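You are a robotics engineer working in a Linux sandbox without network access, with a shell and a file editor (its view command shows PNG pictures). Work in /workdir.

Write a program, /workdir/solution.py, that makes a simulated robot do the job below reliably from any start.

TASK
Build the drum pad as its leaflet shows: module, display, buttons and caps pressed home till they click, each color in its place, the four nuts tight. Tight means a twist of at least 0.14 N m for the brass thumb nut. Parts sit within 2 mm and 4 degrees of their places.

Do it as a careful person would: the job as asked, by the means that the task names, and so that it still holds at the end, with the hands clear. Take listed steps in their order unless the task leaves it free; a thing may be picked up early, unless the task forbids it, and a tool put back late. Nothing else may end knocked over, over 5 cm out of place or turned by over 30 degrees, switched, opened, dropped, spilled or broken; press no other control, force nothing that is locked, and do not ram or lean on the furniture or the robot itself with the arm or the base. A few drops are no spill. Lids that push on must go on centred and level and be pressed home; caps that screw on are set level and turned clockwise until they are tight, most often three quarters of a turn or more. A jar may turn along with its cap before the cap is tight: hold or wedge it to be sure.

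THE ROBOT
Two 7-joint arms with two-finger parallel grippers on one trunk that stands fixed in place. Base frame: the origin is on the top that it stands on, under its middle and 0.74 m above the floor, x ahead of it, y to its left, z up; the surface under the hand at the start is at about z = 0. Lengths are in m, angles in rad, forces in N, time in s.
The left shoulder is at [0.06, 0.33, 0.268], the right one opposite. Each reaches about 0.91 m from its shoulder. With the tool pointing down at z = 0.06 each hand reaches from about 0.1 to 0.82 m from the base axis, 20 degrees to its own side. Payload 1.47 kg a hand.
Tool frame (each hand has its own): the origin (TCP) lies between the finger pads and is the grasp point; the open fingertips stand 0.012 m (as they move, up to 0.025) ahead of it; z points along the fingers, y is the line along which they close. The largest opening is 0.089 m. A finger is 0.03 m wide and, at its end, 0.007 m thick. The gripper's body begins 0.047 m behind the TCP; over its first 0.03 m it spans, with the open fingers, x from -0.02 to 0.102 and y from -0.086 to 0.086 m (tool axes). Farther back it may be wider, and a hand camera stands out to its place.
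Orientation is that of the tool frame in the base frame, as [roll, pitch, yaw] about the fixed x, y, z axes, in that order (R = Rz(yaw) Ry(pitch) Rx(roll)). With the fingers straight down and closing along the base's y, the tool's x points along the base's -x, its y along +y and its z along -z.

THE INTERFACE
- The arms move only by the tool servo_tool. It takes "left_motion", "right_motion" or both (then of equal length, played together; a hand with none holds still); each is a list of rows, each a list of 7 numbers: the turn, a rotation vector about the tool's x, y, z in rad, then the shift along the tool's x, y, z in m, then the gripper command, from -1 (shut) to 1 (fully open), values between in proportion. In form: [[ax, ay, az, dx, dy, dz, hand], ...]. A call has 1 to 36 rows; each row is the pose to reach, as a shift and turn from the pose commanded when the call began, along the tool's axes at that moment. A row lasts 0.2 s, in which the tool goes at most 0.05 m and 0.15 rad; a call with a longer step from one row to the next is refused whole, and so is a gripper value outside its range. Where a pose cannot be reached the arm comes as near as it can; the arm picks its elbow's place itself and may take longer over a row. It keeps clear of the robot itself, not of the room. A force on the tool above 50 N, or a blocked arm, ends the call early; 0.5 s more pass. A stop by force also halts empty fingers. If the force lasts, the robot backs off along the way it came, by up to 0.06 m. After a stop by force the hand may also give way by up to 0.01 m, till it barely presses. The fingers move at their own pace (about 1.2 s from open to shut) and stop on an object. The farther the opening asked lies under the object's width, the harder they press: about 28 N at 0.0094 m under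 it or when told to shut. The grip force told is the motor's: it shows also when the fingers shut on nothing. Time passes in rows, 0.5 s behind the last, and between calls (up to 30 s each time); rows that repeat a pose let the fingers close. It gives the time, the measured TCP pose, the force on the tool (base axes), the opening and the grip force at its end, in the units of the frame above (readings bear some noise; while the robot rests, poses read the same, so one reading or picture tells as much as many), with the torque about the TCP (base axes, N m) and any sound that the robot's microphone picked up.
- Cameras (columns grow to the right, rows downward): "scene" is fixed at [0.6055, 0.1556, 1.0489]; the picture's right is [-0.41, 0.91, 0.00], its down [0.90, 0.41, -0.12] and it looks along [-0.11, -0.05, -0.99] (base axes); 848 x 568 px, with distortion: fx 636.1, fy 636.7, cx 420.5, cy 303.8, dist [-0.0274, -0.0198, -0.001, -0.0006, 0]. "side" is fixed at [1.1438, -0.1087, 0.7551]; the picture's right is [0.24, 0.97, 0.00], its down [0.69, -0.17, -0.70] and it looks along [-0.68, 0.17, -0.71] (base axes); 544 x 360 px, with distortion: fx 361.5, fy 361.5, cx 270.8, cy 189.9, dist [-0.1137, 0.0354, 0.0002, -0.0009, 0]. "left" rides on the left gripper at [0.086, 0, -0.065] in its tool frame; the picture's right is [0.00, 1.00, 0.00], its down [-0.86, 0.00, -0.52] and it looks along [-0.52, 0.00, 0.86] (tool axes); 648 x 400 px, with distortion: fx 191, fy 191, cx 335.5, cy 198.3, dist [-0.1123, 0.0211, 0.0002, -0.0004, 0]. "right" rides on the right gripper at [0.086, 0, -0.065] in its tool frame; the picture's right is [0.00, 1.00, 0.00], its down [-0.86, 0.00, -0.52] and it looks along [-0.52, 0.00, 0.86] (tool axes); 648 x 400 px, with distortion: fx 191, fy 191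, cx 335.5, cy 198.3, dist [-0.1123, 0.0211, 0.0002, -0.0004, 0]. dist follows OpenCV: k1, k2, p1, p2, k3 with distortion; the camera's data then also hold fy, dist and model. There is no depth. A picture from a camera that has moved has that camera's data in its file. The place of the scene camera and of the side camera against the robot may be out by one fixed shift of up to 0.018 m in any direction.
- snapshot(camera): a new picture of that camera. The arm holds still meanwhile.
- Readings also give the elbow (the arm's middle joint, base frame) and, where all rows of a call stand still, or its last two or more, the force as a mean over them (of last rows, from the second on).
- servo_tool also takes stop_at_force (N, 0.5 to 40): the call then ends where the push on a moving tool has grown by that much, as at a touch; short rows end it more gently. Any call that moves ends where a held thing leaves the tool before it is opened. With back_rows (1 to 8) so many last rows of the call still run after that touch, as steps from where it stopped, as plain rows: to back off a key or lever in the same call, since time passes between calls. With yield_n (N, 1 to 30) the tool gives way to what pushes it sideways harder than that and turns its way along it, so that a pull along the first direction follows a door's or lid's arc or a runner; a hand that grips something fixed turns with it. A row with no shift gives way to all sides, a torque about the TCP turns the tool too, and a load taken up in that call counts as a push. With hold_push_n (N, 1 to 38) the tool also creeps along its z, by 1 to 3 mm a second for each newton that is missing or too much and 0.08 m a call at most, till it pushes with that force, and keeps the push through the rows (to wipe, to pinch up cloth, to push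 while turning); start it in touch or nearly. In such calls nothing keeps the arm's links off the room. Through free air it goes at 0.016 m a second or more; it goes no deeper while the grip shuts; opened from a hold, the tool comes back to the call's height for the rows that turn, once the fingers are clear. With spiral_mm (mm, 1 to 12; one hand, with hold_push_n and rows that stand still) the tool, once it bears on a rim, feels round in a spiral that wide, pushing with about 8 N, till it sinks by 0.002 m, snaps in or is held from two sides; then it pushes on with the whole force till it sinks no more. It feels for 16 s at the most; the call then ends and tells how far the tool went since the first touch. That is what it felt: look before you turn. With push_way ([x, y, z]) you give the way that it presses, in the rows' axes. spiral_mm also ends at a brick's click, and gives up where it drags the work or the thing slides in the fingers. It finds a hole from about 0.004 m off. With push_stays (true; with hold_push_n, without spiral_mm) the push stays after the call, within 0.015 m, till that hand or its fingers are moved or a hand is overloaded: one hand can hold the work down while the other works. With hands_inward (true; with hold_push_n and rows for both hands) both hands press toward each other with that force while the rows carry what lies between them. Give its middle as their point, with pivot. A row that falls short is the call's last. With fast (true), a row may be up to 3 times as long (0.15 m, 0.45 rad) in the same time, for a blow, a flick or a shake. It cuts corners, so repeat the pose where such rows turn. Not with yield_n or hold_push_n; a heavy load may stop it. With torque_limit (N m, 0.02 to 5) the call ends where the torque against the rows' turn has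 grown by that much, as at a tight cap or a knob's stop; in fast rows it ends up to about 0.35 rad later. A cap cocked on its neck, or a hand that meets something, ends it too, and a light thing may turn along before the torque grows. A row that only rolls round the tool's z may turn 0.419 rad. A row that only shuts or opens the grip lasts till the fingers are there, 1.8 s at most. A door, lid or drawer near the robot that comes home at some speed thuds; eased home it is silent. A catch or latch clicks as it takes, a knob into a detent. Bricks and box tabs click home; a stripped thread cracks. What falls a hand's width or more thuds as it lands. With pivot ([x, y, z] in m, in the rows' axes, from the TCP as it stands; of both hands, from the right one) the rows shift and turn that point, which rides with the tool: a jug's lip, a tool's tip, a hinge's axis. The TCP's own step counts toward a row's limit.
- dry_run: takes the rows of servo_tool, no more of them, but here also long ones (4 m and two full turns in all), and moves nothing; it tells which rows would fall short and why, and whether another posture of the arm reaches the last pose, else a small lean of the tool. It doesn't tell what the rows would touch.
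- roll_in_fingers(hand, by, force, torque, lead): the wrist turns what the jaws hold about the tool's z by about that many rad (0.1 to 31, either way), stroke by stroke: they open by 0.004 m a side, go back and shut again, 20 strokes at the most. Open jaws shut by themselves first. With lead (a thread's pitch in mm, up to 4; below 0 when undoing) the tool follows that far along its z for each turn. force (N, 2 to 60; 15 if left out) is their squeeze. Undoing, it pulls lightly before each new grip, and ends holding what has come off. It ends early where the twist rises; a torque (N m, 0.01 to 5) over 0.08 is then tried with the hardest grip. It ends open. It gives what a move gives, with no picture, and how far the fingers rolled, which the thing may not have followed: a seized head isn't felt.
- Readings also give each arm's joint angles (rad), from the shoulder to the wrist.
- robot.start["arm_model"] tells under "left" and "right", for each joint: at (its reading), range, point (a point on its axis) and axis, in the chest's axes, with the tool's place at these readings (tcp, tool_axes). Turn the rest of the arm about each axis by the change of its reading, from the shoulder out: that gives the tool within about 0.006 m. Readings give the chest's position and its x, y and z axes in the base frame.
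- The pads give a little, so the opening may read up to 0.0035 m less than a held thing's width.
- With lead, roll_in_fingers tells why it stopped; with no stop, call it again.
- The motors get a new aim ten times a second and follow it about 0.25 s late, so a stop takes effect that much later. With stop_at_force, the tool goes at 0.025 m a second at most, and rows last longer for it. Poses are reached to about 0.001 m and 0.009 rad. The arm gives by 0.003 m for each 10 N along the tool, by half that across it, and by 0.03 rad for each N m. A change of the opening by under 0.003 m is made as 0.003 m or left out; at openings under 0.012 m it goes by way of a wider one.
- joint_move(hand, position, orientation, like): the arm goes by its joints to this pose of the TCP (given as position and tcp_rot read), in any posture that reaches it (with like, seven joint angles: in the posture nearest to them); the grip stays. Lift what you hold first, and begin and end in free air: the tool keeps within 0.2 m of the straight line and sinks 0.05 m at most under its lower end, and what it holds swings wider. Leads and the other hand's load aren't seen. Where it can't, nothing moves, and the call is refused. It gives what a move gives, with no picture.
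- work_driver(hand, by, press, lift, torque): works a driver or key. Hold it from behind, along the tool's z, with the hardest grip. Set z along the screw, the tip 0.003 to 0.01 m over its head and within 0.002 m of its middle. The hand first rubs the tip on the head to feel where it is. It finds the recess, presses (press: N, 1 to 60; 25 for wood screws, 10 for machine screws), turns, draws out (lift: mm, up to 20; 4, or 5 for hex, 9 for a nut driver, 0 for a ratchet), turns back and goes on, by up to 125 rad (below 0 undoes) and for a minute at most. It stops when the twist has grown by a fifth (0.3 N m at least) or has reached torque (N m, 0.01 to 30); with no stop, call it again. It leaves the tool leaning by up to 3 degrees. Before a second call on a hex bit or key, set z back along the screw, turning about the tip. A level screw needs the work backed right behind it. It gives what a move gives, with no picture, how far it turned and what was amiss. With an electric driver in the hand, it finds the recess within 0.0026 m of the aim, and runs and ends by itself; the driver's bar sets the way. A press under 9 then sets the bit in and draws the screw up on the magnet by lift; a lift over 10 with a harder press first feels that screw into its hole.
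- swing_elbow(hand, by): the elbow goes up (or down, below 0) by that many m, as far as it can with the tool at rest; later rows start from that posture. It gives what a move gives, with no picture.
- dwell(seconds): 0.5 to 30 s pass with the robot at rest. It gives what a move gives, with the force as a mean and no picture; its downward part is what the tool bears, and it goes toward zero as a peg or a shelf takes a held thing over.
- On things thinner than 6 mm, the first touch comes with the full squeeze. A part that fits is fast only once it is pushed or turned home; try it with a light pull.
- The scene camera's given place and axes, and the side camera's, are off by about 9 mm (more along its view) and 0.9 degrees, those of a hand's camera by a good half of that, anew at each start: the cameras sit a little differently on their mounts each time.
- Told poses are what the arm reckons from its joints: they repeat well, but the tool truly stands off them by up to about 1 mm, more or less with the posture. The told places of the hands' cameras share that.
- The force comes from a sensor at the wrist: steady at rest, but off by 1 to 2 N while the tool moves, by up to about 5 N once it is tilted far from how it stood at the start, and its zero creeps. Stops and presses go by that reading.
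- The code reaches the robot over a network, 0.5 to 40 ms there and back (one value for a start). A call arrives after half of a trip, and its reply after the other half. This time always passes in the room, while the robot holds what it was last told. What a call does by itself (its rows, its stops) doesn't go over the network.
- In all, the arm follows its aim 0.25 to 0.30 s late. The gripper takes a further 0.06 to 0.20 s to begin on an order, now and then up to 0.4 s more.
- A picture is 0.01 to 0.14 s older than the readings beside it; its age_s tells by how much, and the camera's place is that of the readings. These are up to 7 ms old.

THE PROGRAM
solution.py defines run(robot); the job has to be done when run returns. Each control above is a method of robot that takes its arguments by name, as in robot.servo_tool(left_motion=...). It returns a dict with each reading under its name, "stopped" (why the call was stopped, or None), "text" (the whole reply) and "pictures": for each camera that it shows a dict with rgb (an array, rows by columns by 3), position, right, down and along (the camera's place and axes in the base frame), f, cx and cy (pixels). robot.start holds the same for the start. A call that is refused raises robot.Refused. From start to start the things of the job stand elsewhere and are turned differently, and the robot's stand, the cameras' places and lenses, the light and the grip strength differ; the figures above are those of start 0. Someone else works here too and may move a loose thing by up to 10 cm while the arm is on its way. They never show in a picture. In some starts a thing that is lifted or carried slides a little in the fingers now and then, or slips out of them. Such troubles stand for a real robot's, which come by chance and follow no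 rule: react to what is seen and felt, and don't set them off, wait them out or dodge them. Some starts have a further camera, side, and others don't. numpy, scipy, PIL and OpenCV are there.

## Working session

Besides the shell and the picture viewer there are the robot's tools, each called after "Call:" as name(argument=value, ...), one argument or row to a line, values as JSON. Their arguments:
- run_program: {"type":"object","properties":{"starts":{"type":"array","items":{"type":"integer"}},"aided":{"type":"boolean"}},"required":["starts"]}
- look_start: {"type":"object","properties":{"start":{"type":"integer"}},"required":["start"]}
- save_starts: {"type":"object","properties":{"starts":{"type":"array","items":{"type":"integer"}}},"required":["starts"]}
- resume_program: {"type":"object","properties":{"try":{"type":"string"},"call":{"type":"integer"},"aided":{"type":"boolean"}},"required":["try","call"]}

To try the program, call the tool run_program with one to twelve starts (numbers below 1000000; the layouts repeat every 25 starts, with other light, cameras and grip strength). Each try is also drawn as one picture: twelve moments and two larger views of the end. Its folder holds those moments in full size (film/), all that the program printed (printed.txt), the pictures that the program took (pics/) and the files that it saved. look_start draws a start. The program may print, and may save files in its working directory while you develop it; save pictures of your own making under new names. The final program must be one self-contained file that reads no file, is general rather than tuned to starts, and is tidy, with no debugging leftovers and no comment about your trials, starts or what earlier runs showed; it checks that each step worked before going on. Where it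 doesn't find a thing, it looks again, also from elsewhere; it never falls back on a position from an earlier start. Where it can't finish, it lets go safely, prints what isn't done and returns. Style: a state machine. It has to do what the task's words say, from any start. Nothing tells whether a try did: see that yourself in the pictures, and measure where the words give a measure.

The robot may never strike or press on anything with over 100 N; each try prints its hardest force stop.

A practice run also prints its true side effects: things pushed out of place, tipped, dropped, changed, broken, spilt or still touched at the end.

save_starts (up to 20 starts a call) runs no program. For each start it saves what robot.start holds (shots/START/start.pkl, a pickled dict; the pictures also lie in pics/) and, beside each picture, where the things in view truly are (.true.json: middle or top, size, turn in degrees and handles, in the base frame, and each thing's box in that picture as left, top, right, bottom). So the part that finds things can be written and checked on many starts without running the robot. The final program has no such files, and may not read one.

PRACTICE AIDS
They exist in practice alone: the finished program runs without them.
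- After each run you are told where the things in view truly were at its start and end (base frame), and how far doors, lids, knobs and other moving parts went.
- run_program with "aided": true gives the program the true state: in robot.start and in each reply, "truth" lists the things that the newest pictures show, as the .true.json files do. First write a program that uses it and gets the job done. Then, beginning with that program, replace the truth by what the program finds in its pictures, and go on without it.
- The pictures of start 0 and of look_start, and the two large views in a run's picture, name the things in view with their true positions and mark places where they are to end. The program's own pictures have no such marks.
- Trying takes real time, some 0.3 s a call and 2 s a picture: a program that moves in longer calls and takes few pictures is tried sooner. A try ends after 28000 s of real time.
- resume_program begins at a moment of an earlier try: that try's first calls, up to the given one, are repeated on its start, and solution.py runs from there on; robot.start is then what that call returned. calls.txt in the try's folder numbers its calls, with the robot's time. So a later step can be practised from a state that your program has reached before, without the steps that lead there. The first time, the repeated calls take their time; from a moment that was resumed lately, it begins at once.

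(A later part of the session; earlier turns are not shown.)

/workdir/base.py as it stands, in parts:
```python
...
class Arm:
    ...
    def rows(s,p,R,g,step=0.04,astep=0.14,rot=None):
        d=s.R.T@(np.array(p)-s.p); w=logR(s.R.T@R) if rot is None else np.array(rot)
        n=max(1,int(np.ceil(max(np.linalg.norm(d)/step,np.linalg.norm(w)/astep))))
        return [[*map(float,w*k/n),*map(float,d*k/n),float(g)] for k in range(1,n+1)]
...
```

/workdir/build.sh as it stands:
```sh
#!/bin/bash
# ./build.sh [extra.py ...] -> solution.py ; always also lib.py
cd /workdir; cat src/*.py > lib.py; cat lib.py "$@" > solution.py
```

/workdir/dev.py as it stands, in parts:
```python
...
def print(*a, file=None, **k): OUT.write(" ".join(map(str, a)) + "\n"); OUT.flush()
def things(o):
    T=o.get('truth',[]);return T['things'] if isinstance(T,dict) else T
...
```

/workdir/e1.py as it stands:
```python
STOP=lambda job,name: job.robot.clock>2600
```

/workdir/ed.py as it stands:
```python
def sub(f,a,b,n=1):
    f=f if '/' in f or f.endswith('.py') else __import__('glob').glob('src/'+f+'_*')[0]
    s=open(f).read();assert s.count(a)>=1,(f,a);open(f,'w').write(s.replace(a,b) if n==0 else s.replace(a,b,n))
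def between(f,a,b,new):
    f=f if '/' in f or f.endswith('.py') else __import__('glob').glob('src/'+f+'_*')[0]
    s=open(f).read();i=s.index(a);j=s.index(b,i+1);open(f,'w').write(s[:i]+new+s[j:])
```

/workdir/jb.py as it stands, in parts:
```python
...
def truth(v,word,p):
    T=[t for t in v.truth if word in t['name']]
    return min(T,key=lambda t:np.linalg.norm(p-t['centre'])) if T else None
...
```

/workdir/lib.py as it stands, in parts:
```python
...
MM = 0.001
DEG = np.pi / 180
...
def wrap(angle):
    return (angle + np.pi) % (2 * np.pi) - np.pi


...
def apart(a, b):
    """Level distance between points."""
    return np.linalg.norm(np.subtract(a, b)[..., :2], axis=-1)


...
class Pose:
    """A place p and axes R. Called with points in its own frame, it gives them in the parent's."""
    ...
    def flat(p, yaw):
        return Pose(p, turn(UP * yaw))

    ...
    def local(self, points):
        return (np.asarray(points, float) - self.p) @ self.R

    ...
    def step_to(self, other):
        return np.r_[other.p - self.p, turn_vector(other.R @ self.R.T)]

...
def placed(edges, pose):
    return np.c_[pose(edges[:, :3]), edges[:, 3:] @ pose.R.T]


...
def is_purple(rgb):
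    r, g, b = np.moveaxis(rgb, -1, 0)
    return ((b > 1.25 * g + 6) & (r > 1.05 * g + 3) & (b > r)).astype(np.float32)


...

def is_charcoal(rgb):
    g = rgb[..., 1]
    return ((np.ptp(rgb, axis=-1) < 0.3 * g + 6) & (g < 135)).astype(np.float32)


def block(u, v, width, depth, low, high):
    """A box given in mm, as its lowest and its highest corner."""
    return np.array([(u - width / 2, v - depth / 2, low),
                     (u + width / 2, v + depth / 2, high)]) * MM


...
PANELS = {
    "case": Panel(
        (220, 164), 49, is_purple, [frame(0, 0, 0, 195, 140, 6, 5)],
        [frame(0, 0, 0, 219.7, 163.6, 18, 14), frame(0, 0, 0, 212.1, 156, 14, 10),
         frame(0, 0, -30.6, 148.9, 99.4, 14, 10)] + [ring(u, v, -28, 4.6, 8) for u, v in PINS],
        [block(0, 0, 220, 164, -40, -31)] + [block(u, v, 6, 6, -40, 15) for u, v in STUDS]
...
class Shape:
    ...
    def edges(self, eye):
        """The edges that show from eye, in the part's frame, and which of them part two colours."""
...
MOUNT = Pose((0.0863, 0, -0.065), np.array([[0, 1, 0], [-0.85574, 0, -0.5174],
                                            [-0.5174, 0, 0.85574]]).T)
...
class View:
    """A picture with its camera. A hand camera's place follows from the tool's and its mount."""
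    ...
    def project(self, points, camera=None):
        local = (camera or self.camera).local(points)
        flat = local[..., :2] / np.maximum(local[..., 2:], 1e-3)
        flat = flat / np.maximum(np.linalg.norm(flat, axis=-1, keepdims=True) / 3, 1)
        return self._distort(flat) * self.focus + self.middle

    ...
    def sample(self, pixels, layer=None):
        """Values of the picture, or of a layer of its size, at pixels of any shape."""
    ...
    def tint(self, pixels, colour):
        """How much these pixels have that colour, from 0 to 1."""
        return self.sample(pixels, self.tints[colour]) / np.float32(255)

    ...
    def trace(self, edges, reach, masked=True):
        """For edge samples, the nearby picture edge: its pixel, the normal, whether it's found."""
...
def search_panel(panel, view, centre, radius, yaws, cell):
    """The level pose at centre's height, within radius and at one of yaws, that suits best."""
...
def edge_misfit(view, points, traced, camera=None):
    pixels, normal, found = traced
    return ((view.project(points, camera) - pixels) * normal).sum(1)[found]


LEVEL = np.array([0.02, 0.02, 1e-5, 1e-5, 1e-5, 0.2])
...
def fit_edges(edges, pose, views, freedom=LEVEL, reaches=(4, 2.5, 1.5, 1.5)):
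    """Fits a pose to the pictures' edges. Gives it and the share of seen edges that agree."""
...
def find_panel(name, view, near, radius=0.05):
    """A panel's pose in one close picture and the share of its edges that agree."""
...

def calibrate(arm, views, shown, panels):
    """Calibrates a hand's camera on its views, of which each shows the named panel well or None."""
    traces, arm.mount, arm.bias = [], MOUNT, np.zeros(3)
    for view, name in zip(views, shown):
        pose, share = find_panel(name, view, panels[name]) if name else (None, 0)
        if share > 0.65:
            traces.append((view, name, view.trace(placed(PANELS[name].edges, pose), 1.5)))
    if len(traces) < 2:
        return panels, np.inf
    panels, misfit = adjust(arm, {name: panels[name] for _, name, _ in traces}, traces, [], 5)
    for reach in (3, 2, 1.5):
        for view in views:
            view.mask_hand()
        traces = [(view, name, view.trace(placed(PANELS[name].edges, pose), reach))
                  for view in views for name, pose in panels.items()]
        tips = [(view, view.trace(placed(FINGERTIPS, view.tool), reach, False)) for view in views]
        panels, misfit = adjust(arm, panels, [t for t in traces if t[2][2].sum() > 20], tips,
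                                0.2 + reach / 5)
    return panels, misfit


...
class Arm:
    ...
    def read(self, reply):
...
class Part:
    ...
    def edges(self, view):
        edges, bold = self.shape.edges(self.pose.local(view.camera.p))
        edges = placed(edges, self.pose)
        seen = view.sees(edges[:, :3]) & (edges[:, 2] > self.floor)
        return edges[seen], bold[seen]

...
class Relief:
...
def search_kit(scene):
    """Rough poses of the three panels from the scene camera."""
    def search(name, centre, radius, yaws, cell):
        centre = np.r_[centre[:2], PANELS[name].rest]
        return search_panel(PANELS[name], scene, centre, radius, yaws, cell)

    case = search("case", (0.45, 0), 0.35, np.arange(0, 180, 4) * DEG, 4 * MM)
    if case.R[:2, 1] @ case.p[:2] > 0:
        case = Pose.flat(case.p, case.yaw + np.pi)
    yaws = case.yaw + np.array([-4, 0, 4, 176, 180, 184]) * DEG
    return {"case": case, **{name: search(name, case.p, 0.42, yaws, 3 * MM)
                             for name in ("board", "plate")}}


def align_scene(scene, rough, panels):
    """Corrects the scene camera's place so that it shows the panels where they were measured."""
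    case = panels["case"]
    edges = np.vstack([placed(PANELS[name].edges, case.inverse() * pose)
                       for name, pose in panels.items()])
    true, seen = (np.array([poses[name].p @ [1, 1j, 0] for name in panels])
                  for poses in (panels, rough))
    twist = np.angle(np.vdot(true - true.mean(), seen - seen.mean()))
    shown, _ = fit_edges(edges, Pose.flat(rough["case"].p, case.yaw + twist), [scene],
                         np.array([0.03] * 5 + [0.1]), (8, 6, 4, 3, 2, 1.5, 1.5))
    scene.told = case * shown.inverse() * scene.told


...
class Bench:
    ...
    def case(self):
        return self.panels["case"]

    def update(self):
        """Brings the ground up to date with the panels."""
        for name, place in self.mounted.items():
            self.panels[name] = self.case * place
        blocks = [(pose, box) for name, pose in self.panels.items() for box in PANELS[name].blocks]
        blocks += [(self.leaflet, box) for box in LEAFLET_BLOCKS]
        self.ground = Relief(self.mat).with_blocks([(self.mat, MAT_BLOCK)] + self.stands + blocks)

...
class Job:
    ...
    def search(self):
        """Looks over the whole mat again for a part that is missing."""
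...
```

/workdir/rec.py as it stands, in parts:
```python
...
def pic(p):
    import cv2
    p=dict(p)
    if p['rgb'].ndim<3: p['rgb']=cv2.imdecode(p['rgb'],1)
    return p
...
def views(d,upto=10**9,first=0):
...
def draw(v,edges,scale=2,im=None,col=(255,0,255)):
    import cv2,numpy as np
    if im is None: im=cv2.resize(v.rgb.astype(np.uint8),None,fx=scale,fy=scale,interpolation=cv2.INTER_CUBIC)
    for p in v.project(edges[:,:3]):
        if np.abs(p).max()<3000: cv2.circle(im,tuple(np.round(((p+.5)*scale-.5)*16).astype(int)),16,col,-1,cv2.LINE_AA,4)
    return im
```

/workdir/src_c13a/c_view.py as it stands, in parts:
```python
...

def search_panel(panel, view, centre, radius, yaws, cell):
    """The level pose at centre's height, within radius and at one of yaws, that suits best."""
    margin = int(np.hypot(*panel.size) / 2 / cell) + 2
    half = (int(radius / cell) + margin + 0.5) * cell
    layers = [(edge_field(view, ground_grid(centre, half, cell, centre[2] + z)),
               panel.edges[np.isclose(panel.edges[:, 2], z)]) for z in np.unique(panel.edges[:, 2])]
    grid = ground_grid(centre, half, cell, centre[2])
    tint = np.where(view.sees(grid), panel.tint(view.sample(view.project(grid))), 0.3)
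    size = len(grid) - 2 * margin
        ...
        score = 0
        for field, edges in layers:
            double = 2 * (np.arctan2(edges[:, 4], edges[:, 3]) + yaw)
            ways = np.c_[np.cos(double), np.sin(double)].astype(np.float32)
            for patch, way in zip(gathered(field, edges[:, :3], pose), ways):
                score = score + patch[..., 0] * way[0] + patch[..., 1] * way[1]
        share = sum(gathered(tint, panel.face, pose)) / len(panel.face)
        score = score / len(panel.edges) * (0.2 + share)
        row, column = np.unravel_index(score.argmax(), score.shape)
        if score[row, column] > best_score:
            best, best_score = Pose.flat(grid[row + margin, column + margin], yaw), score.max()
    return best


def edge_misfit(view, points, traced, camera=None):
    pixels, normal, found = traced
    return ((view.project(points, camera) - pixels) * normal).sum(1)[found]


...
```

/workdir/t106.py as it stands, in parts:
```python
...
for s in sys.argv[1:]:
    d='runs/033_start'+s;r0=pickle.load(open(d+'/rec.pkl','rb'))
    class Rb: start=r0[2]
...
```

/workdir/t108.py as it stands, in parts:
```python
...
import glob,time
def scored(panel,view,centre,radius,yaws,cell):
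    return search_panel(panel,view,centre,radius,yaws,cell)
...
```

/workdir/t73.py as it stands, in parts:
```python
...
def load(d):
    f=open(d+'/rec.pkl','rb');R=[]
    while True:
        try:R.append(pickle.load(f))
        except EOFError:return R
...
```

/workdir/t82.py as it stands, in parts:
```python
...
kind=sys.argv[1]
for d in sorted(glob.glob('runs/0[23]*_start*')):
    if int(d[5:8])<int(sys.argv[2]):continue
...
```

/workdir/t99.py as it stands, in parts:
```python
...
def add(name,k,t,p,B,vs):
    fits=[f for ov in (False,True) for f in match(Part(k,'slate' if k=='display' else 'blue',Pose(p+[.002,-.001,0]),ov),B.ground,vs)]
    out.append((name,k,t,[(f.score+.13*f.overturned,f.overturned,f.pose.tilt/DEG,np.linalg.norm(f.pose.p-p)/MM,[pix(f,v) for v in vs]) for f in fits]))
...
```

```bash
cd /workdir && cat > mk109.py <<'E'
import glob,pickle,json,os,cv2,numpy as np,rec,truth
D={}
for d in sorted(glob.glob('runs/*_start*')):
    s=int(d.split('start')[1])
    if int(d[5:8])<14 or s in D:continue
    js=sorted(glob.glob(d+'/pics/*scene.json'))
    js=[j for j in js if not os.path.basename(j).startswith('000')]
    if not js or int(os.path.basename(js[0]).split('_')[0])>12:continue
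    p=json.load(open(js[0]));p['rgb']=cv2.imencode('.png',cv2.imread(js[0][:-4]+'png')[...,::-1])[1];D[s]=p
print(len(D))
for d in glob.glob('shots/*'):
    s=int(d[6:])
    if s in D:continue
    p=dict(pickle.load(open(d+'/start.pkl','rb'))['pictures']['scene']);p['rgb']=cv2.imencode('.png',np.asarray(p['rgb'],np.uint8))[1];p['start']=True;D[s]=p
T={k:{n:[t for t in truth.things(k) if n in t['name']][0] for n in('board','plate')} for k in range(25)}
pickle.dump((D,T),open('scenes.pkl','wb'));print(len(D))
E
python3 mk109.py; cat > t109.py <<'E'
from t76 import *
D,T=pickle.load(open('scenes.pkl','rb'))
for s in sorted(D)[int(sys.argv[1])::2]:
    v=View(rec.pic(D[s]));t=T[s%25];rough=search_kit(v);o=[]
    mid=(np.array(t['board']['centre'])+t['plate']['centre'])/2
    bad=apart(rough['case'].p,mid)>.06
    for n in('plate','board'):
        P=PANELS[n];true=Pose.flat(np.r_[t[n]['centre'][:2],P.rest],t[n]['yaw']*DEG)
        c=search_panel(P,v,true.p,.03,true.yaw+np.array([-2,0,2])*DEG,3*MM)
        f=search_panel(P,v,np.r_[rough['case'].p[:2],P.rest],.42,rough['case'].yaw+np.array([176,180,184])*DEG,3*MM)
        px=v.sample(v.project(c(P.face)))
        sh=[fit_edges(P.edges,x,[v],LEVEL,(3,2,1.5))[1] for x in(c,f)]
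        ok=apart(rough[n].p,c.p)<.01 and abs(wrap(rough[n].yaw-c.yaw))<.2;bad|=not ok
        o.append('%s %s tint %.2f rgb %s share %.2f flip %.2f'%(n,'ok' if ok else 'BAD',P.tint(px).mean(),np.median(px,0).astype(int),*sh))
    px=v.sample(v.project(rough['case'](PANELS['case'].face)))
    print(s,'S' if D[s].get('start') else '-','BAD' if bad else '   ',*o,'case tint %.2f'%is_purple(px).mean(),flush=True)
E
(OMP_NUM_THREADS=1 timeout 560 python3 t109.py 0 > o1.txt 2>&1 & OMP_NUM_THREADS=1 timeout 560 python3 t109.py 1 > o2.txt 2>&1; wait); cat o1.txt o2.txt | wc -l; cat o1.txt o2.txt | awk '/BAD/ || $6<0.7 || $7<0.7' | cut -c1-190 | head -40
```

```text
82
126
126
27 - BAD plate ok tint 0.83 rgb [118 109  99] share 0.61 flip 0.57 board BAD tint 0.85 rgb [ 86 153  85] share 0.54 flip 0.45 case tint 0.59
51 -     plate ok tint 0.37 rgb [146 145 142] share 0.62 flip 0.42 board ok tint 1.00 rgb [ 92 162 102] share 0.95 flip 0.54 case tint 0.59
55 -     plate ok tint 0.13 rgb [177 166 158] share 0.93 flip 0.48 board ok tint 1.00 rgb [ 83 151  88] share 1.00 flip 0.58 case tint 0.73
115 - BAD plate ok tint 1.00 rgb [91 86 81] share 0.51 flip 0.23 board BAD tint 0.85 rgb [ 86 139  80] share 0.35 flip 0.35 case tint 0.50
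325 S     plate ok tint 0.37 rgb [140 141 146] share 0.99 flip 0.50 board ok tint 0.88 rgb [ 63 129  82] share 0.91 flip 0.52 case tint 0.95
25 -     plate ok tint 0.00 rgb [191 179 159] share 0.68 flip 0.62 board ok tint 0.96 rgb [ 88 156  87] share 0.94 flip 0.48 case tint 0.55
66 - BAD plate BAD tint 0.77 rgb [95 89 83] share 0.49 flip 0.51 board ok tint 1.00 rgb [ 86 134  86] share 0.55 flip 0.41 case tint 0.45
74 -     plate ok tint 0.43 rgb [158 141 131] share 0.99 flip 0.44 board ok tint 0.96 rgb [ 80 138  81] share 0.99 flip 0.48 case tint 0.64
100 -     plate ok tint 0.30 rgb [139 148 150] share 0.97 flip 0.79 board ok tint 1.00 rgb [ 77 150  96] share 0.98 flip 0.51 case tint 0.55
104 -     plate ok tint 0.57 rgb [135 130 128] share 0.99 flip 0.49 board ok tint 1.00 rgb [ 80 148  90] share 0.99 flip 0.57 case tint 0.86
106 - BAD plate BAD tint 1.00 rgb [84 84 85] share 0.27 flip 0.25 board BAD tint 0.81 rgb [ 89 158 104] share 0.44 flip 0.48 case tint 1.00
225 -     plate ok tint 0.50 rgb [139 136 134] share 0.99 flip 0.69 board ok tint 0.96 rgb [ 61 119  73] share 0.97 flip 0.56 case tint 0.68
250 - BAD plate BAD tint 0.00 rgb [189 186 176] share 0.99 flip 0.68 board ok tint 1.00 rgb [ 86 152  93] share 0.99 flip 0.59 case tint 0.64
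312 S BAD plate ok tint 1.00 rgb [77 77 75] share 0.99 flip 0.67 board BAD tint 0.50 rgb [ 75 115  80] share 0.42 flip 0.35 case tint 0.91
352 S BAD plate ok tint 0.33 rgb [140 141 141] share 0.94 flip 0.58 board BAD tint 0.19 rgb [254 254 254] share 0.18 flip 0.31 case tint 0.64
362 S BAD plate BAD tint 0.97 rgb [104 102  99] share 0.37 flip 0.34 board ok tint 0.88 rgb [ 81 153  92] share 0.52 flip 0.44 case tint 1.00
```

```bash
cd /workdir && cat > p1.py <<'E'
from ed import *
between('f','''    yaws = case.yaw + np.array([-4, 0, 4, 176''','''

def align_scene''','''    rough = {"case": case}
    for name in ("board", "plate"):
        ways = [search(name, case.p, 0.42, yaws, 3 * MM)
                for yaws in case.yaw + np.add.outer([0, 180], [-4, 0, 4]) * DEG]
        rough[name] = max(ways, key=lambda way: fit_edges(PANELS[name].edges, way, [scene])[1])
    return rough
''')
between('b','def is_charcoal','''

def block''','''def is_grey(rgb):
    g = rgb[..., 1]
    return ((np.ptp(rgb, axis=-1) < 0.27 * g + 8) * np.where(g < 135, 1, 0.6)).astype(np.float32)
''')
sub('b','is_charcoal','is_grey')
E
python3 p1.py; ./build.sh dev.py e1.py; cat > t110.py <<'E'
from t76 import *
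import inspect
src=open('src/c_view.py').read();src=src[src.index('def search_panel'):src.index('def edge_misfit')].replace('def search_panel','def scored').replace("        row, column = np","        MAPS.append((yaw,score,grid[margin:-margin,margin:-margin]))\n        row, column = np")
MAPS=[];exec(src)
D,T=pickle.load(open('scenes.pkl','rb'))
for s in sorted(D)[int(sys.argv[1])::2]:
    if D[s].get('start') and s<300:continue
    v=View(rec.pic(D[s]));t=T[s%25];rough=search_kit(v);o=[]
    mid=(np.array(t['board']['centre'])+t['plate']['centre'])/2
    for n in('case','plate','board'):
        P=PANELS[n];MAPS.clear();r=rough[n]
        if n=='case':scored(P,v,np.r_[.45,0,P.rest],.35,np.arange(0,180,4)*DEG,4*MM);ok=apart(r.p,mid)<.085
        else:
            scored(P,v,np.r_[rough['case'].p[:2],P.rest],.42,rough['case'].yaw+np.array([-4,0,4])*DEG,3*MM)
            ok=apart(r.p,np.array(t[n]['centre']))<.055 and abs(wrap(r.yaw-t[n]['yaw']*DEG))<.1
        best=max(m.max() for _,m,_ in MAPS);other=max(m[apart(g,r.p)>.015].max() for _,m,g in MAPS)
        o.append('%s %s %.2f %.2f'%(n,'ok' if ok else 'BAD',other/best,fit_edges(P.edges,r,[v])[1]))
    print(s,'S' if D[s].get('start') else '-',*o,flush=True)
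E
(OMP_NUM_THREADS=1 timeout 570 python3 t110.py 0 > o1.txt 2>&1 & OMP_NUM_THREADS=1 timeout 570 python3 t110.py 1 > o2.txt 2>&1; wait); cat o1.txt o2.txt | wc -l; cat o1.txt o2.txt | awk '/BAD/ || /Err/ || $5>0.75 || $9>0.75 || $13>0.75 || $6<0.6 || $10<0.8 || $14<0.8 || $1==250 || $1==25' | cut -c1-190 | head -40
```

```text
102
27 - case ok 0.81 0.69 plate ok 0.47 0.61 board ok 0.55 0.61
30 - case ok 0.80 0.68 plate ok 0.44 0.77 board ok 0.57 0.65
34 - case ok 0.65 0.67 plate ok 0.41 0.75 board ok 0.50 0.96
36 - case ok 0.77 0.95 plate ok 0.49 0.92 board ok 0.49 0.98
38 - case ok 0.85 0.84 plate ok 0.49 0.87 board ok 0.55 0.98
48 - case ok 0.83 0.92 plate ok 0.43 0.93 board ok 0.49 0.99
51 - case ok 0.75 0.64 plate ok 0.55 0.61 board ok 0.53 0.95
55 - case ok 0.80 0.80 plate ok 0.57 0.93 board ok 0.63 1.00
57 - case ok 0.94 0.65 plate ok 0.52 0.50 board ok 0.68 0.72
59 - case ok 0.95 0.60 plate ok 0.39 0.84 board ok 0.52 0.56
61 - case ok 0.87 0.86 plate ok 0.46 0.95 board ok 0.54 0.99
63 - case ok 0.86 0.65 plate ok 0.54 0.54 board ok 0.67 0.65
65 - case ok 0.79 0.96 plate ok 0.47 0.94 board ok 0.51 0.94
67 - case ok 0.88 0.74 plate ok 0.47 0.92 board ok 0.57 0.95
69 - case ok 0.89 0.66 plate ok 0.46 0.83 board ok 0.53 0.95
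71 - case ok 0.87 0.60 plate ok 0.48 0.65 board ok 0.49 0.82
73 - case ok 0.79 0.90 plate ok 0.48 0.94 board ok 0.53 0.96
77 - case ok 0.77 0.59 plate ok 0.46 0.44 board ok 0.52 0.61
81 - case ok 0.77 0.68 plate ok 0.51 0.98 board ok 0.52 0.99
103 - case ok 0.79 0.74 plate ok 0.46 0.88 board ok 0.50 0.92
105 - case ok 0.87 0.53 plate ok 0.42 0.86 board ok 0.54 0.95
107 - case ok 0.82 0.80 plate ok 0.45 0.89 board ok 0.66 0.96
109 - case ok 0.94 0.57 plate ok 0.45 0.52 board ok 0.50 0.52
111 - case ok 0.77 0.70 plate ok 0.46 0.53 board ok 0.53 0.72
113 - case ok 0.81 0.64 plate ok 0.47 0.92 board ok 0.53 0.69
115 - case ok 0.87 0.59 plate ok 0.48 0.50 board ok 0.58 0.62
117 - case ok 0.86 0.67 plate ok 0.54 0.44 board ok 0.49 0.91
202 - case ok 0.84 0.57 plate ok 0.48 0.94 board ok 0.53 0.96
206 - case ok 0.86 0.56 plate ok 0.44 0.83 board ok 0.53 0.76
215 - case ok 0.81 0.83 plate ok 0.48 0.87 board ok 0.54 0.99
220 - case ok 0.88 0.70 plate ok 0.43 0.52 board ok 0.55 0.64
222 - case ok 0.86 0.77 plate ok 0.53 0.96 board ok 0.67 0.82
224 - case ok 0.83 0.92 plate ok 0.42 0.95 board ok 0.49 0.98
226 - case ok 0.66 0.74 plate ok 0.41 0.94 board ok 0.86 0.91
242 - case ok 0.88 0.66 plate ok 0.46 0.55 board ok 0.52 0.64
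300 S case ok 0.77 0.67 plate ok 0.47 0.86 board ok 0.72 0.95
302 S case ok 0.70 0.72 plate ok 0.54 0.74 board ok 0.66 0.78
304 S case ok 0.95 0.54 plate ok 0.50 0.82 board ok 0.57 0.62
306 S case ok 1.00 0.59 plate ok 0.43 0.93 board ok 0.54 0.95
308 S case ok 0.94 0.53 plate ok 0.53 0.60 board ok 0.51 0.80
```

```bash
cd /workdir && cat > t110.py <<'E'
from t76 import *
src=open('src/c_view.py').read();src=src[src.index('def search_panel'):src.index('def edge_misfit')].replace('def search_panel','def scored').replace("        row, column = np","        MAPS.append((yaw,score,grid[margin:-margin,margin:-margin]))\n        row, column = np")
MAPS=[];exec(src)
D,T=pickle.load(open('scenes.pkl','rb'));R={}
FREE=np.array([.02,.02,.04,1e-5,1e-5,.2])
for s in sorted(D)[int(sys.argv[1])::2]:
    if D[s].get('start') and s<300:continue
    v=View(rec.pic(D[s]));t=T[s%25];o={'S':D[s].get('start')}
    P=PANELS['case'];MAPS.clear();r=scored(P,v,np.r_[.45,0,P.rest],.35,np.arange(0,180,4)*DEG,4*MM)
    if r.R[:2,1]@r.p[:2]>0:r=Pose.flat(r.p,r.yaw+np.pi)
    best=max(m.max() for _,m,_ in MAPS)
    o['case']=max((m.max() if abs(np.sin(y-r.yaw))>.11 else m[apart(g,r.p)>.035].max()) for y,m,g in MAPS)/best
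    o['caseyaw']=wrap(r.yaw-t['plate']['yaw']*DEG)/DEG
    for n in('plate','board'):
        P=PANELS[n];q=[]
        for f in (0,180):
            MAPS.clear();c=scored(P,v,np.r_[r.p[:2],P.rest],.42,r.yaw+(f+np.array([-4,0,4]))*DEG,3*MM)
            q.append((max(m.max() for _,m,_ in MAPS),fit_edges(P.edges,c,[v])[1],fit_edges(P.edges,c,[v],FREE,(6,4,2.5,1.5))[1],apart(c.p,np.array(t[n]['centre']))))
        o[n]=np.array(q)
    R[s]=o
pickle.dump(R,open('o110_%s.pkl'%sys.argv[1],'wb'))
E
(OMP_NUM_THREADS=1 timeout 570 python3 t110.py 0 > o1.txt 2>&1 & OMP_NUM_THREADS=1 timeout 570 python3 t110.py 1 > o2.txt 2>&1; wait); cat o1.txt o2.txt; cat > t111.py <<'E'
import pickle,numpy as np
R={};[R.update(pickle.load(open('o110_%d.pkl'%k,'rb'))) for k in(0,1)]
S=[s for s in R if not R[s]['S']];print(len(S),len(R))
def top(name,f,n=6,L=S):print(name,[(s,round(float(f(R[s])),2)) for s in sorted(L,key=lambda s:-f(R[s]))[:n]])
for L in (S,[s for s in R if R[s]['S']]):
  top('case other/best',lambda o:o['case'],L=L);top('case yaw err',lambda o:abs(o['caseyaw']),L=L)
  for n in('plate','board'):
    top(n+' score flip/true',lambda o:o[n][1,0]/o[n][0,0],L=L);top(n+' share flip-true',lambda o:o[n][1,1]-o[n][0,1],L=L);top(n+' free flip-true',lambda o:o[n][1,2]-o[n][0,2],L=L);top(n+' off',lambda o:o[n][0,3],3,L=L)
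E
python3 t111.py
```

```text
82 102
case other/best [(112, 0.94), (202, 0.92), (61, 0.9), (1, 0.89), (50, 0.88), (220, 0.88)]
case yaw err [(112, 5.0), (37, 3.0), (100, 3.0), (30, 2.0), (36, 2.0), (38, 2.0)]
plate score flip/true [(100, 0.66), (106, 0.58), (117, 0.56), (35, 0.55), (51, 0.54), (250, 0.54)]
plate share flip-true [(109, -0.0), (27, -0.04), (63, -0.05), (77, -0.05), (66, -0.06), (117, -0.06)]
plate free flip-true [(60, -0.15), (63, -0.2), (61, -0.21), (52, -0.23), (127, -0.23), (35, -0.23)]
plate off [(106, 0.04), (66, 0.04), (115, 0.04)]
board score flip/true [(204, 0.79), (226, 0.78), (81, 0.78), (70, 0.76), (214, 0.76), (58, 0.75)]
board share flip-true [(106, -0.08), (72, -0.12), (219, -0.15), (109, -0.16), (27, -0.17), (242, -0.18)]
board free flip-true [(112, -0.34), (1, -0.34), (25, -0.34), (218, -0.36), (100, -0.36), (219, -0.36)]
board off [(27, 0.04), (66, 0.04), (102, 0.04)]
case other/best [(302, 0.95), (327, 0.92), (303, 0.91), (305, 0.89), (334, 0.87), (308, 0.79)]
case yaw err [(334, 3.0), (304, 2.0), (306, 2.0), (308, 2.0), (310, 2.0), (301, 2.0)]
plate score flip/true [(325, 0.56), (308, 0.54), (352, 0.54), (305, 0.54), (359, 0.5), (327, 0.5)]
plate share flip-true [(337, 0.0), (362, -0.02), (302, -0.1), (350, -0.1), (306, -0.25), (359, -0.26)]
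plate free flip-true [(302, -0.13), (306, -0.26), (350, -0.27), (327, -0.28), (304, -0.29), (325, -0.31)]
plate off [(362, 0.04), (302, 0.03), (306, 0.03)]
board score flip/true [(312, 1.07), (352, 1.05), (309, 0.95), (300, 0.78), (304, 0.73), (301, 0.73)]
board share flip-true [(312, 0.04), (359, -0.04), (352, -0.14), (362, -0.15), (309, -0.18), (305, -0.21)]
board free flip-true [(312, -0.03), (352, -0.14), (309, -0.2), (308, -0.31), (325, -0.35), (362, -0.35)]
board off [(352, 0.69), (312, 0.08), (362, 0.04)]
```

```bash
cd /workdir && cp src_c13a/f_bench.py src/f_bench.py && ./build.sh dev.py e1.py && cat > t112.py <<'E'
from t76 import *
src=open('src/c_view.py').read();src=src[src.index('def search_panel'):src.index('def edge_misfit')].replace('def search_panel','def scored').replace("        row, column = np","        MAPS.append((yaw,score,grid[margin:-margin,margin:-margin]))\n        row, column = np")
MAPS=[];exec(src)
D,T=pickle.load(open('scenes.pkl','rb'));rows=[[],[]]
for s in (112,202,61,1,50):
    v=View(rec.pic(D[s]));P=PANELS['case'];MAPS.clear();r=scored(P,v,np.r_[.45,0,P.rest],.35,np.arange(0,180,4)*DEG,4*MM)
    c=[]
    for y,m,g in MAPS:
        m=np.where((abs(np.sin(y-r.yaw))>.11)|(apart(g,r.p)>.035),m,-1);k=np.unravel_index(m.argmax(),m.shape);c.append((m.max(),y,g[k]))
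    sc,y,p=max(c,key=lambda c:c[0]);o=Pose.flat(p,y)
    print(s,round(max(m.max() for _,m,_ in MAPS),3),round(sc,3),round(r.yaw/DEG),round(y/DEG),(r.local(p)/MM).round())
    im=rec.draw(v,placed(P.edges,r),2,col=(0,255,0));rec.draw(v,placed(P.edges,o),2,im,col=(255,0,0))
    x,yy=v.project(r.p)*2;rows[0].append(cv2.getRectSubPix(im,(380,380),(float(x),float(yy))))
    rows[1].append(cv2.getRectSubPix(cv2.resize(np.dstack([is_purple(v.rgb)*255]*3).astype(np.uint8),None,fx=2,fy=2),(380,380),(float(x),float(yy))))
cv2.imwrite('v/a.png',np.vstack([np.hstack(r) for r in rows])[...,::-1])
E
OMP_NUM_THREADS=1 python3 t112.py
```

```text
112 0.529 0.497 140 132 [4. 8. 0.]
202 0.522 0.482 136 128 [-6.  6.  0.]
61 0.615 0.555 92 84 [-4. -8.  0.]
1 0.604 0.535 88 96 [4. 4. 0.]
50 0.437 0.386 136 128 [-6. -6.  0.]
```

View /workdir/v/a.png

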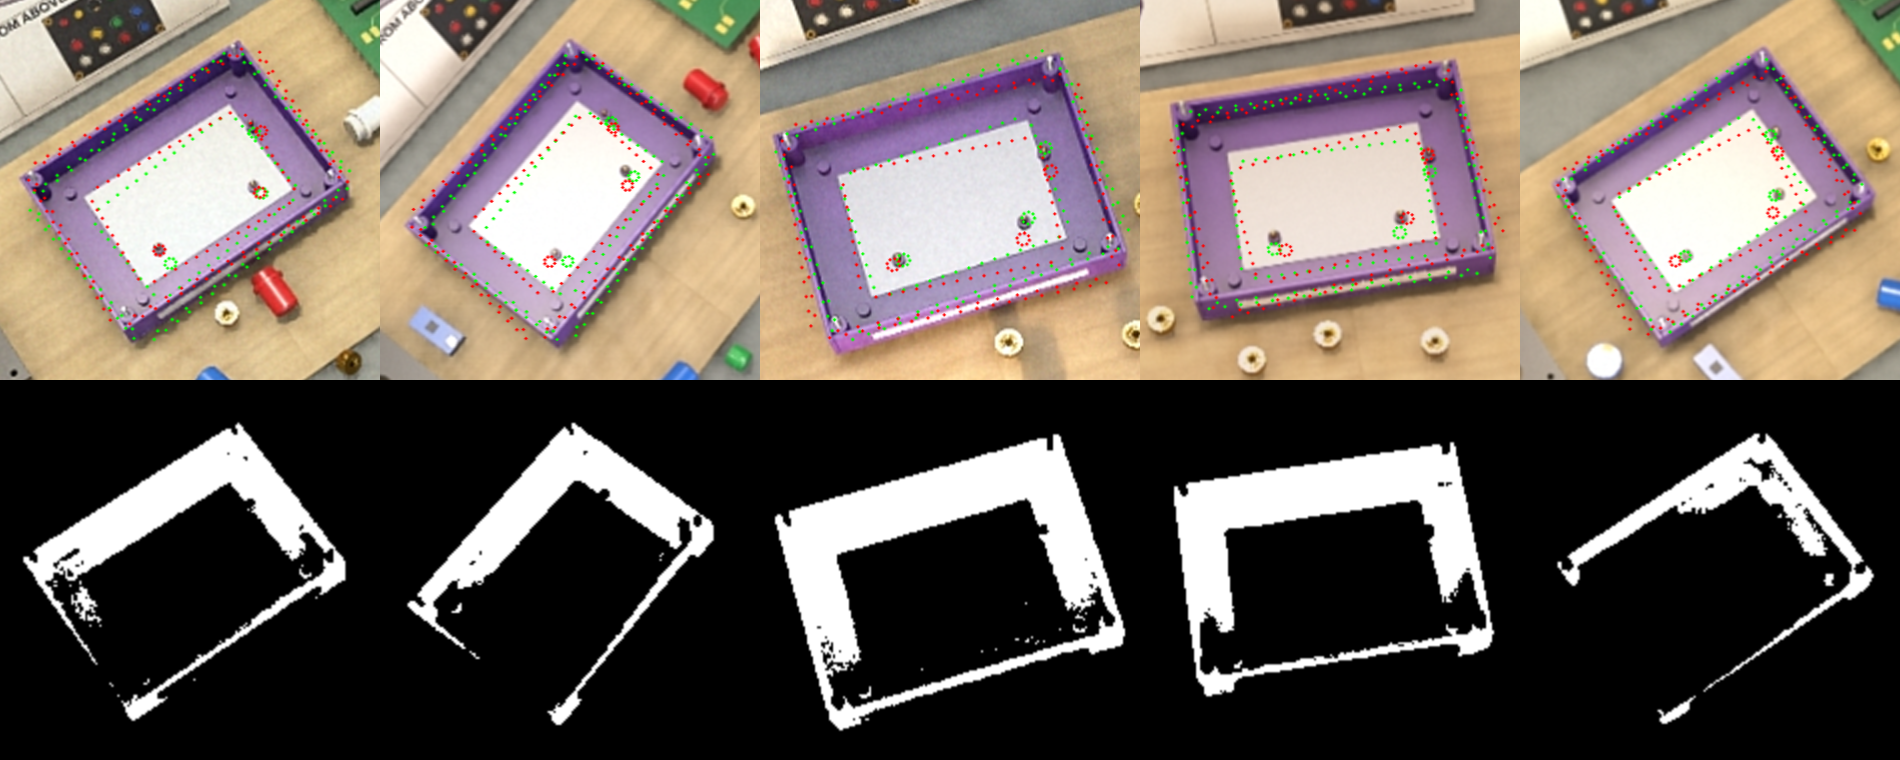

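```bash
cd /workdir && cat > p1.py <<'E'
from ed import *
sub('b','((b > 1.25 * g + 6) & (r > 1.05 * g + 3) & (b > r))','((b > 1.07 * g + 4) & (r > 1.05 * g + 3) & (b > 0.9 * r))')
sub('f','''np.arange(0, 180, 4) * DEG, 4 * MM)''','''np.arange(0, 180, 2) * DEG, 4 * MM)''')
E
python3 p1.py; ./build.sh dev.py e1.py; sed -i 's/np.arange(0,180,4)\*DEG,4\*MM)/np.arange(0,180,2)*DEG,4*MM)/' t110.py; (OMP_NUM_THREADS=1 timeout 570 python3 t110.py 0 > o1.txt 2>&1 & OMP_NUM_THREADS=1 timeout 570 python3 t110.py 1 > o2.txt 2>&1; wait); cat o1.txt o2.txt; python3 t111.py | grep -v share | grep -v free
```

```text
82 102
case other/best [(222, 0.87), (60, 0.84), (35, 0.84), (215, 0.83), (72, 0.83), (71, 0.83)]
case yaw err [(215, 4.0), (100, 3.0), (38, 2.0), (57, 2.0), (35, 2.0), (60, 2.0)]
plate score flip/true [(100, 0.66), (106, 0.62), (117, 0.59), (103, 0.56), (51, 0.55), (111, 0.55)]
plate off [(106, 0.04), (66, 0.04), (115, 0.04)]
board score flip/true [(250, 0.73), (52, 0.72), (72, 0.71), (226, 0.7), (37, 0.69), (127, 0.69)]
board off [(27, 0.04), (70, 0.04), (66, 0.04)]
case other/best [(352, 0.82), (308, 0.81), (305, 0.8), (362, 0.79), (304, 0.78), (325, 0.76)]
case yaw err [(334, 3.0), (327, 3.0), (308, 2.0), (300, 1.0), (302, 1.0), (325, 1.0)]
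plate score flip/true [(325, 0.56), (305, 0.55), (308, 0.54), (352, 0.5), (359, 0.5), (337, 0.5)]
plate off [(362, 0.04), (302, 0.03), (306, 0.03)]
board score flip/true [(312, 1.09), (352, 1.02), (309, 0.95), (300, 0.75), (334, 0.74), (327, 0.72)]
board off [(352, 0.69), (362, 0.04), (302, 0.03)]
```

```bash
cd /workdir && cat > t113.py <<'E'
from t76 import *
import lib,glob
# replay of the right/left calibration of a run: shares and misfit
for d in sys.argv[1:]:
    arms,V,r=rec.views(d,40)
    sc=[v for v in V if v.name=='scene'][0];rough=lib.search_kit(sc);o=[]
    for side,name in(('right','plate'),('left','board')):
        W=[v for v in V if v.name==side][:7]
        if len(W)<7:continue
        shown=[name]*2+[None]*3+['case']*2
        sh=[round(lib.find_panel(n,v,rough[n])[1],2) for v,n in zip(W,shown) if n]
        f,m=lib.calibrate(arms[side],W,shown,rough);o+=[side,*map(float,sh),'misfit %.2f'%m,(lib.MOUNT.step_to(arms[side].mount)*[1e3,1e3,1e3,57,57,57]).round(1)]
    print(d[5:],*o,flush=True)
E
OMP_NUM_THREADS=1 python3 t113.py runs/034_start223 runs/034_start250 runs/034_start219 runs/034_start242; grep -c "don't agree" runs/0[123]*/out.txt runs/02[67]*/printed.txt | grep -v ":0"
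```

```text
034_start223 right 0.92 0.92 0.98 0.92 misfit 0.90 [-2.5 -2.   4.1  0.1  0.2 -1.3]
034_start250 right 0.92 0.92 0.87 0.86 misfit 0.52 [-0.4  1.9  4.4  0.3 -0.1  0.4]
034_start219 right 0.92 0.93 0.9 0.92 misfit 0.49 [-7.5  0.7  8.4 -0.5  0.3 -0.8] left 0.99 0.98 0.9 0.95 misfit 0.44 [ 1.7  2.8 -2.8 -0.2 -0.2 -0.1]
034_start242 right 0.94 0.91 0.97 0.81 misfit 0.51 [-6.6 -6.8  5.6  0.1 -0.2  0.1] left 0.99 0.98 0.93 0.95 misfit 0.53 [-0.2 -1.6  6.7 -0.2  0.   0.3]
runs/034_start223/out.txt:2
runs/034_start250/out.txt:4
runs/027_start113/printed.txt:1
```

```bash
cd /workdir && cat > t114.py <<'E'
from t76 import *
import lib
d='runs/034_start223'
arms,V,r=rec.views(d,60);print([(v.name[0],v.call) for v in V])
S=[v for v in V if v.name=='scene'];W=[v for v in V if v.name=='right']
for sc,w in((S[0],W[:7]),(S[1],W[7:14])):
    rough=lib.search_kit(sc);a=arms['right']
    f,m=lib.calibrate(a,w,['plate']*2+[None]*3+['case']*2,rough);print('misfit %.2f'%m,(lib.MOUNT.step_to(a.mount)*[1e3,1e3,1e3,57,57,57]).round(1),{k:(p.p.round(4),round(p.yaw/DEG,1)) for k,p in f.items()},{k:(p.p.round(3),round(p.yaw/DEG,1)) for k,p in rough.items()})
    for v in w:
        o=[]
        for n,p in f.items():
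            t=v.trace(lib.placed(lib.PANELS[n].edges,p),1.5)
            if t[2].sum()>20:o.append('%s %d %.2f'%(n,t[2].sum(),np.percentile(abs(lib.edge_misfit(v,p(lib.PANELS[n].edges[:,:3]),t)),75)))
        print('  ',v.call,o,[(t['centre'],t['yaw']) for t in v.truth if 'plate' in t['name']])
E
OMP_NUM_THREADS=1 python3 t114.py
```

```text
[('s', 3), ('r', 5), ('r', 7), ('r', 9), ('r', 11), ('r', 13), ('r', 15), ('r', 17), ('s', 21), ('r', 23), ('r', 25), ('r', 27), ('r', 29), ('r', 31), ('r', 33), ('r', 35), ('l', 40), ('l', 42), ('l', 44), ('l', 46), ('l', 48), ('l', 50), ('l', 52), ('l', 54), ('l', 56)]
misfit 0.90 [-2.5 -2.   4.1  0.1  0.2 -1.3] {'plate': (array([ 0.4658, -0.4094,  0.027 ]), np.float64(91.1)), 'case': (array([ 0.4842, -0.1096,  0.049 ]), np.float64(91.3))} {'case': (array([ 0.478, -0.112,  0.049]), np.float64(90.0)), 'board': (array([0.442, 0.17 , 0.025]), np.float64(90.0)), 'plate': (array([ 0.457, -0.415,  0.027]), np.float64(90.0))}
   5 ['plate 196 0.53', 'case 117 1.17'] [([0.465, -0.41, 0.025], 90.0)]
   7 ['plate 192 0.42'] [([0.465, -0.41, 0.025], 90.0)]
   9 ['plate 134 1.28', 'case 89 1.11'] [([0.465, -0.41, 0.025], 90.0)]
   11 ['plate 114 1.41', 'case 101 1.06'] [([0.465, -0.41, 0.025], 90.0)]
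   13 ['plate 77 1.14', 'case 138 1.19'] [([0.465, -0.41, 0.025], 90.0)]
   15 ['plate 128 1.13', 'case 105 0.85'] [([0.465, -0.41, 0.025], 90.0)]
   17 ['plate 25 1.16', 'case 167 0.67'] [([0.465, -0.41, 0.025], 90.0)]
misfit 0.57 [-2.9 -2.6  4.7 -0.1  0.2 -0.4] {'plate': (array([ 0.4655, -0.4093,  0.027 ]), np.float64(90.0)), 'case': (array([ 0.4852, -0.109 ,  0.049 ]), np.float64(90.2))} {'case': (array([ 0.478, -0.112,  0.049]), np.float64(90.0)), 'board': (array([0.442, 0.17 , 0.025]), np.float64(90.0)), 'plate': (array([ 0.457, -0.415,  0.027]), np.float64(90.0))}
   23 ['plate 189 0.34', 'case 137 0.92'] [([0.465, -0.41, 0.025], 90.0)]
   25 ['plate 196 0.56'] [([0.465, -0.41, 0.025], 90.0)]
   27 ['plate 170 0.69', 'case 123 1.21'] [([0.465, -0.41, 0.025], 90.0)]
   29 ['plate 170 0.48', 'case 132 0.71'] [([0.465, -0.41, 0.025], 90.0)]
   31 ['plate 109 0.52', 'case 165 0.50'] [([0.465, -0.41, 0.025], 90.0)]
   33 ['plate 184 0.43', 'case 109 0.35'] [([0.465, -0.41, 0.025], 90.0)]
   35 ['plate 33 0.55', 'case 173 0.41'] [([0.465, -0.41, 0.025], 90.0)]
```

```bash
cd /workdir && cat > t115.py <<'E'
from t76 import *
import lib,glob
src=open('src/c_view.py').read();src=src[src.index('def calibrate'):]
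VAR={'now':(3,2,1.5),'b':(5,3,2,1.5),'c':(6,4,3,2,1.5,1.5)}
F={}
for k,v in VAR.items():
    exec(src.replace('(3, 2, 1.5)',str(v)),lib.__dict__);F[k]=lib.calibrate
fp=lib.find_panel;C={}
def cached(n,v,near):
    if v.call not in C:C[v.call]=fp(n,v,near)
    return C[v.call]
lib.find_panel=cached
seen=set();L=[];R={}
for d in sorted(glob.glob('runs/0[23]*_start*')+glob.glob('runs/019_start*')):
    s=int(d.split('start')[1])
    if s in seen or not os.path.exists(d+'/st/0_survey.pkl'):continue
    seen.add(s);L.append(d)
def load(d):
    f=open(d+'/rec.pkl','rb');o=[]
    for _ in range(60):
        try:o.append(pickle.load(f))
        except Exception:break
    return o
rec.load=load
for d in L[int(sys.argv[1])::2]:
    arms,V,r=rec.views(d,60);C.clear();sc=[v for v in V if v.name=='scene'][0];rough=lib.search_kit(sc)
    for side,name in(('right','plate'),('left','board')):
        W=[v for v in V if v.name==side][:7];t=[t for v in W for t in v.truth if name in t['name']]
        if len(W)<7 or not t:continue
        for k in F:
            f,m=F[k](arms[side],W,[name]*2+[None]*3+['case']*2,rough)
            R.setdefault((d[5:],side),{})[k]=(m,wrap(f[name].yaw-t[0]['yaw']*DEG)/DEG,apart(f[name].p,np.array(t[0]['centre']))/MM,min(x[1] for x in C.values()))
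    pickle.dump(R,open('o115_%s.pkl'%sys.argv[1],'wb'))
E
(OMP_NUM_THREADS=1 timeout 570 python3 t115.py 0 > o1.txt 2>&1 & OMP_NUM_THREADS=1 timeout 570 python3 t115.py 1 > o2.txt 2>&1; wait); cat o1.txt o2.txt; cat > t116.py <<'E'
import pickle,numpy as np
R={};[R.update(pickle.load(open('o115_%d.pkl'%k,'rb'))) for k in(0,1)];print(len(R))
for k in next(iter(R.values())):
    A=np.array([R[x][k] for x in R]);A[:,1]=abs(A[:,1]);print(k,'misfit',np.percentile(A[:,0],[50,90,98,100]).round(2),'yaw',np.percentile(A[:,1],[50,90,98,100]).round(2),'pos',np.percentile(A[:,2],[50,90,98,100]).round(2),'least share',np.percentile(A[:,3],[0,2,10]).round(2))
for x in R:
    if max(v[0] for v in R[x].values())>.68 or max(abs(v[1]) for v in R[x].values())>.45:print(x,{k:np.round(v[:3],2).tolist() for k,v in R[x].items()})
E
python3 t116.py
```

```text
113
now misfit [0.5  0.55 0.65 0.9 ] yaw [0.05 0.1  0.18 1.1 ] pos [0.46 0.96 1.31 2.38] least share [0.78 0.81 0.82]
b misfit [0.5  0.55 0.65 0.68] yaw [0.05 0.1  0.19 0.45] pos [0.46 0.96 1.31 2.38] least share [0.78 0.81 0.82]
c misfit [0.49 0.55 0.65 0.68] yaw [0.05 0.1  0.19 0.45] pos [0.46 0.96 1.31 2.38] least share [0.78 0.81 0.82]
('019_start66', 'right') {'now': [0.5, 0.45, 2.38], 'b': [0.5, 0.45, 2.38], 'c': [0.5, 0.45, 2.38]}
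('034_start222', 'right') {'now': [0.69, -0.0, 0.0], 'b': [0.68, 0.0, 0.0], 'c': [0.68, 0.0, 0.01]}
('034_start223', 'right') {'now': [0.9, 1.1, 1.01], 'b': [0.65, 0.24, 1.1], 'c': [0.66, 0.23, 1.06]}
```

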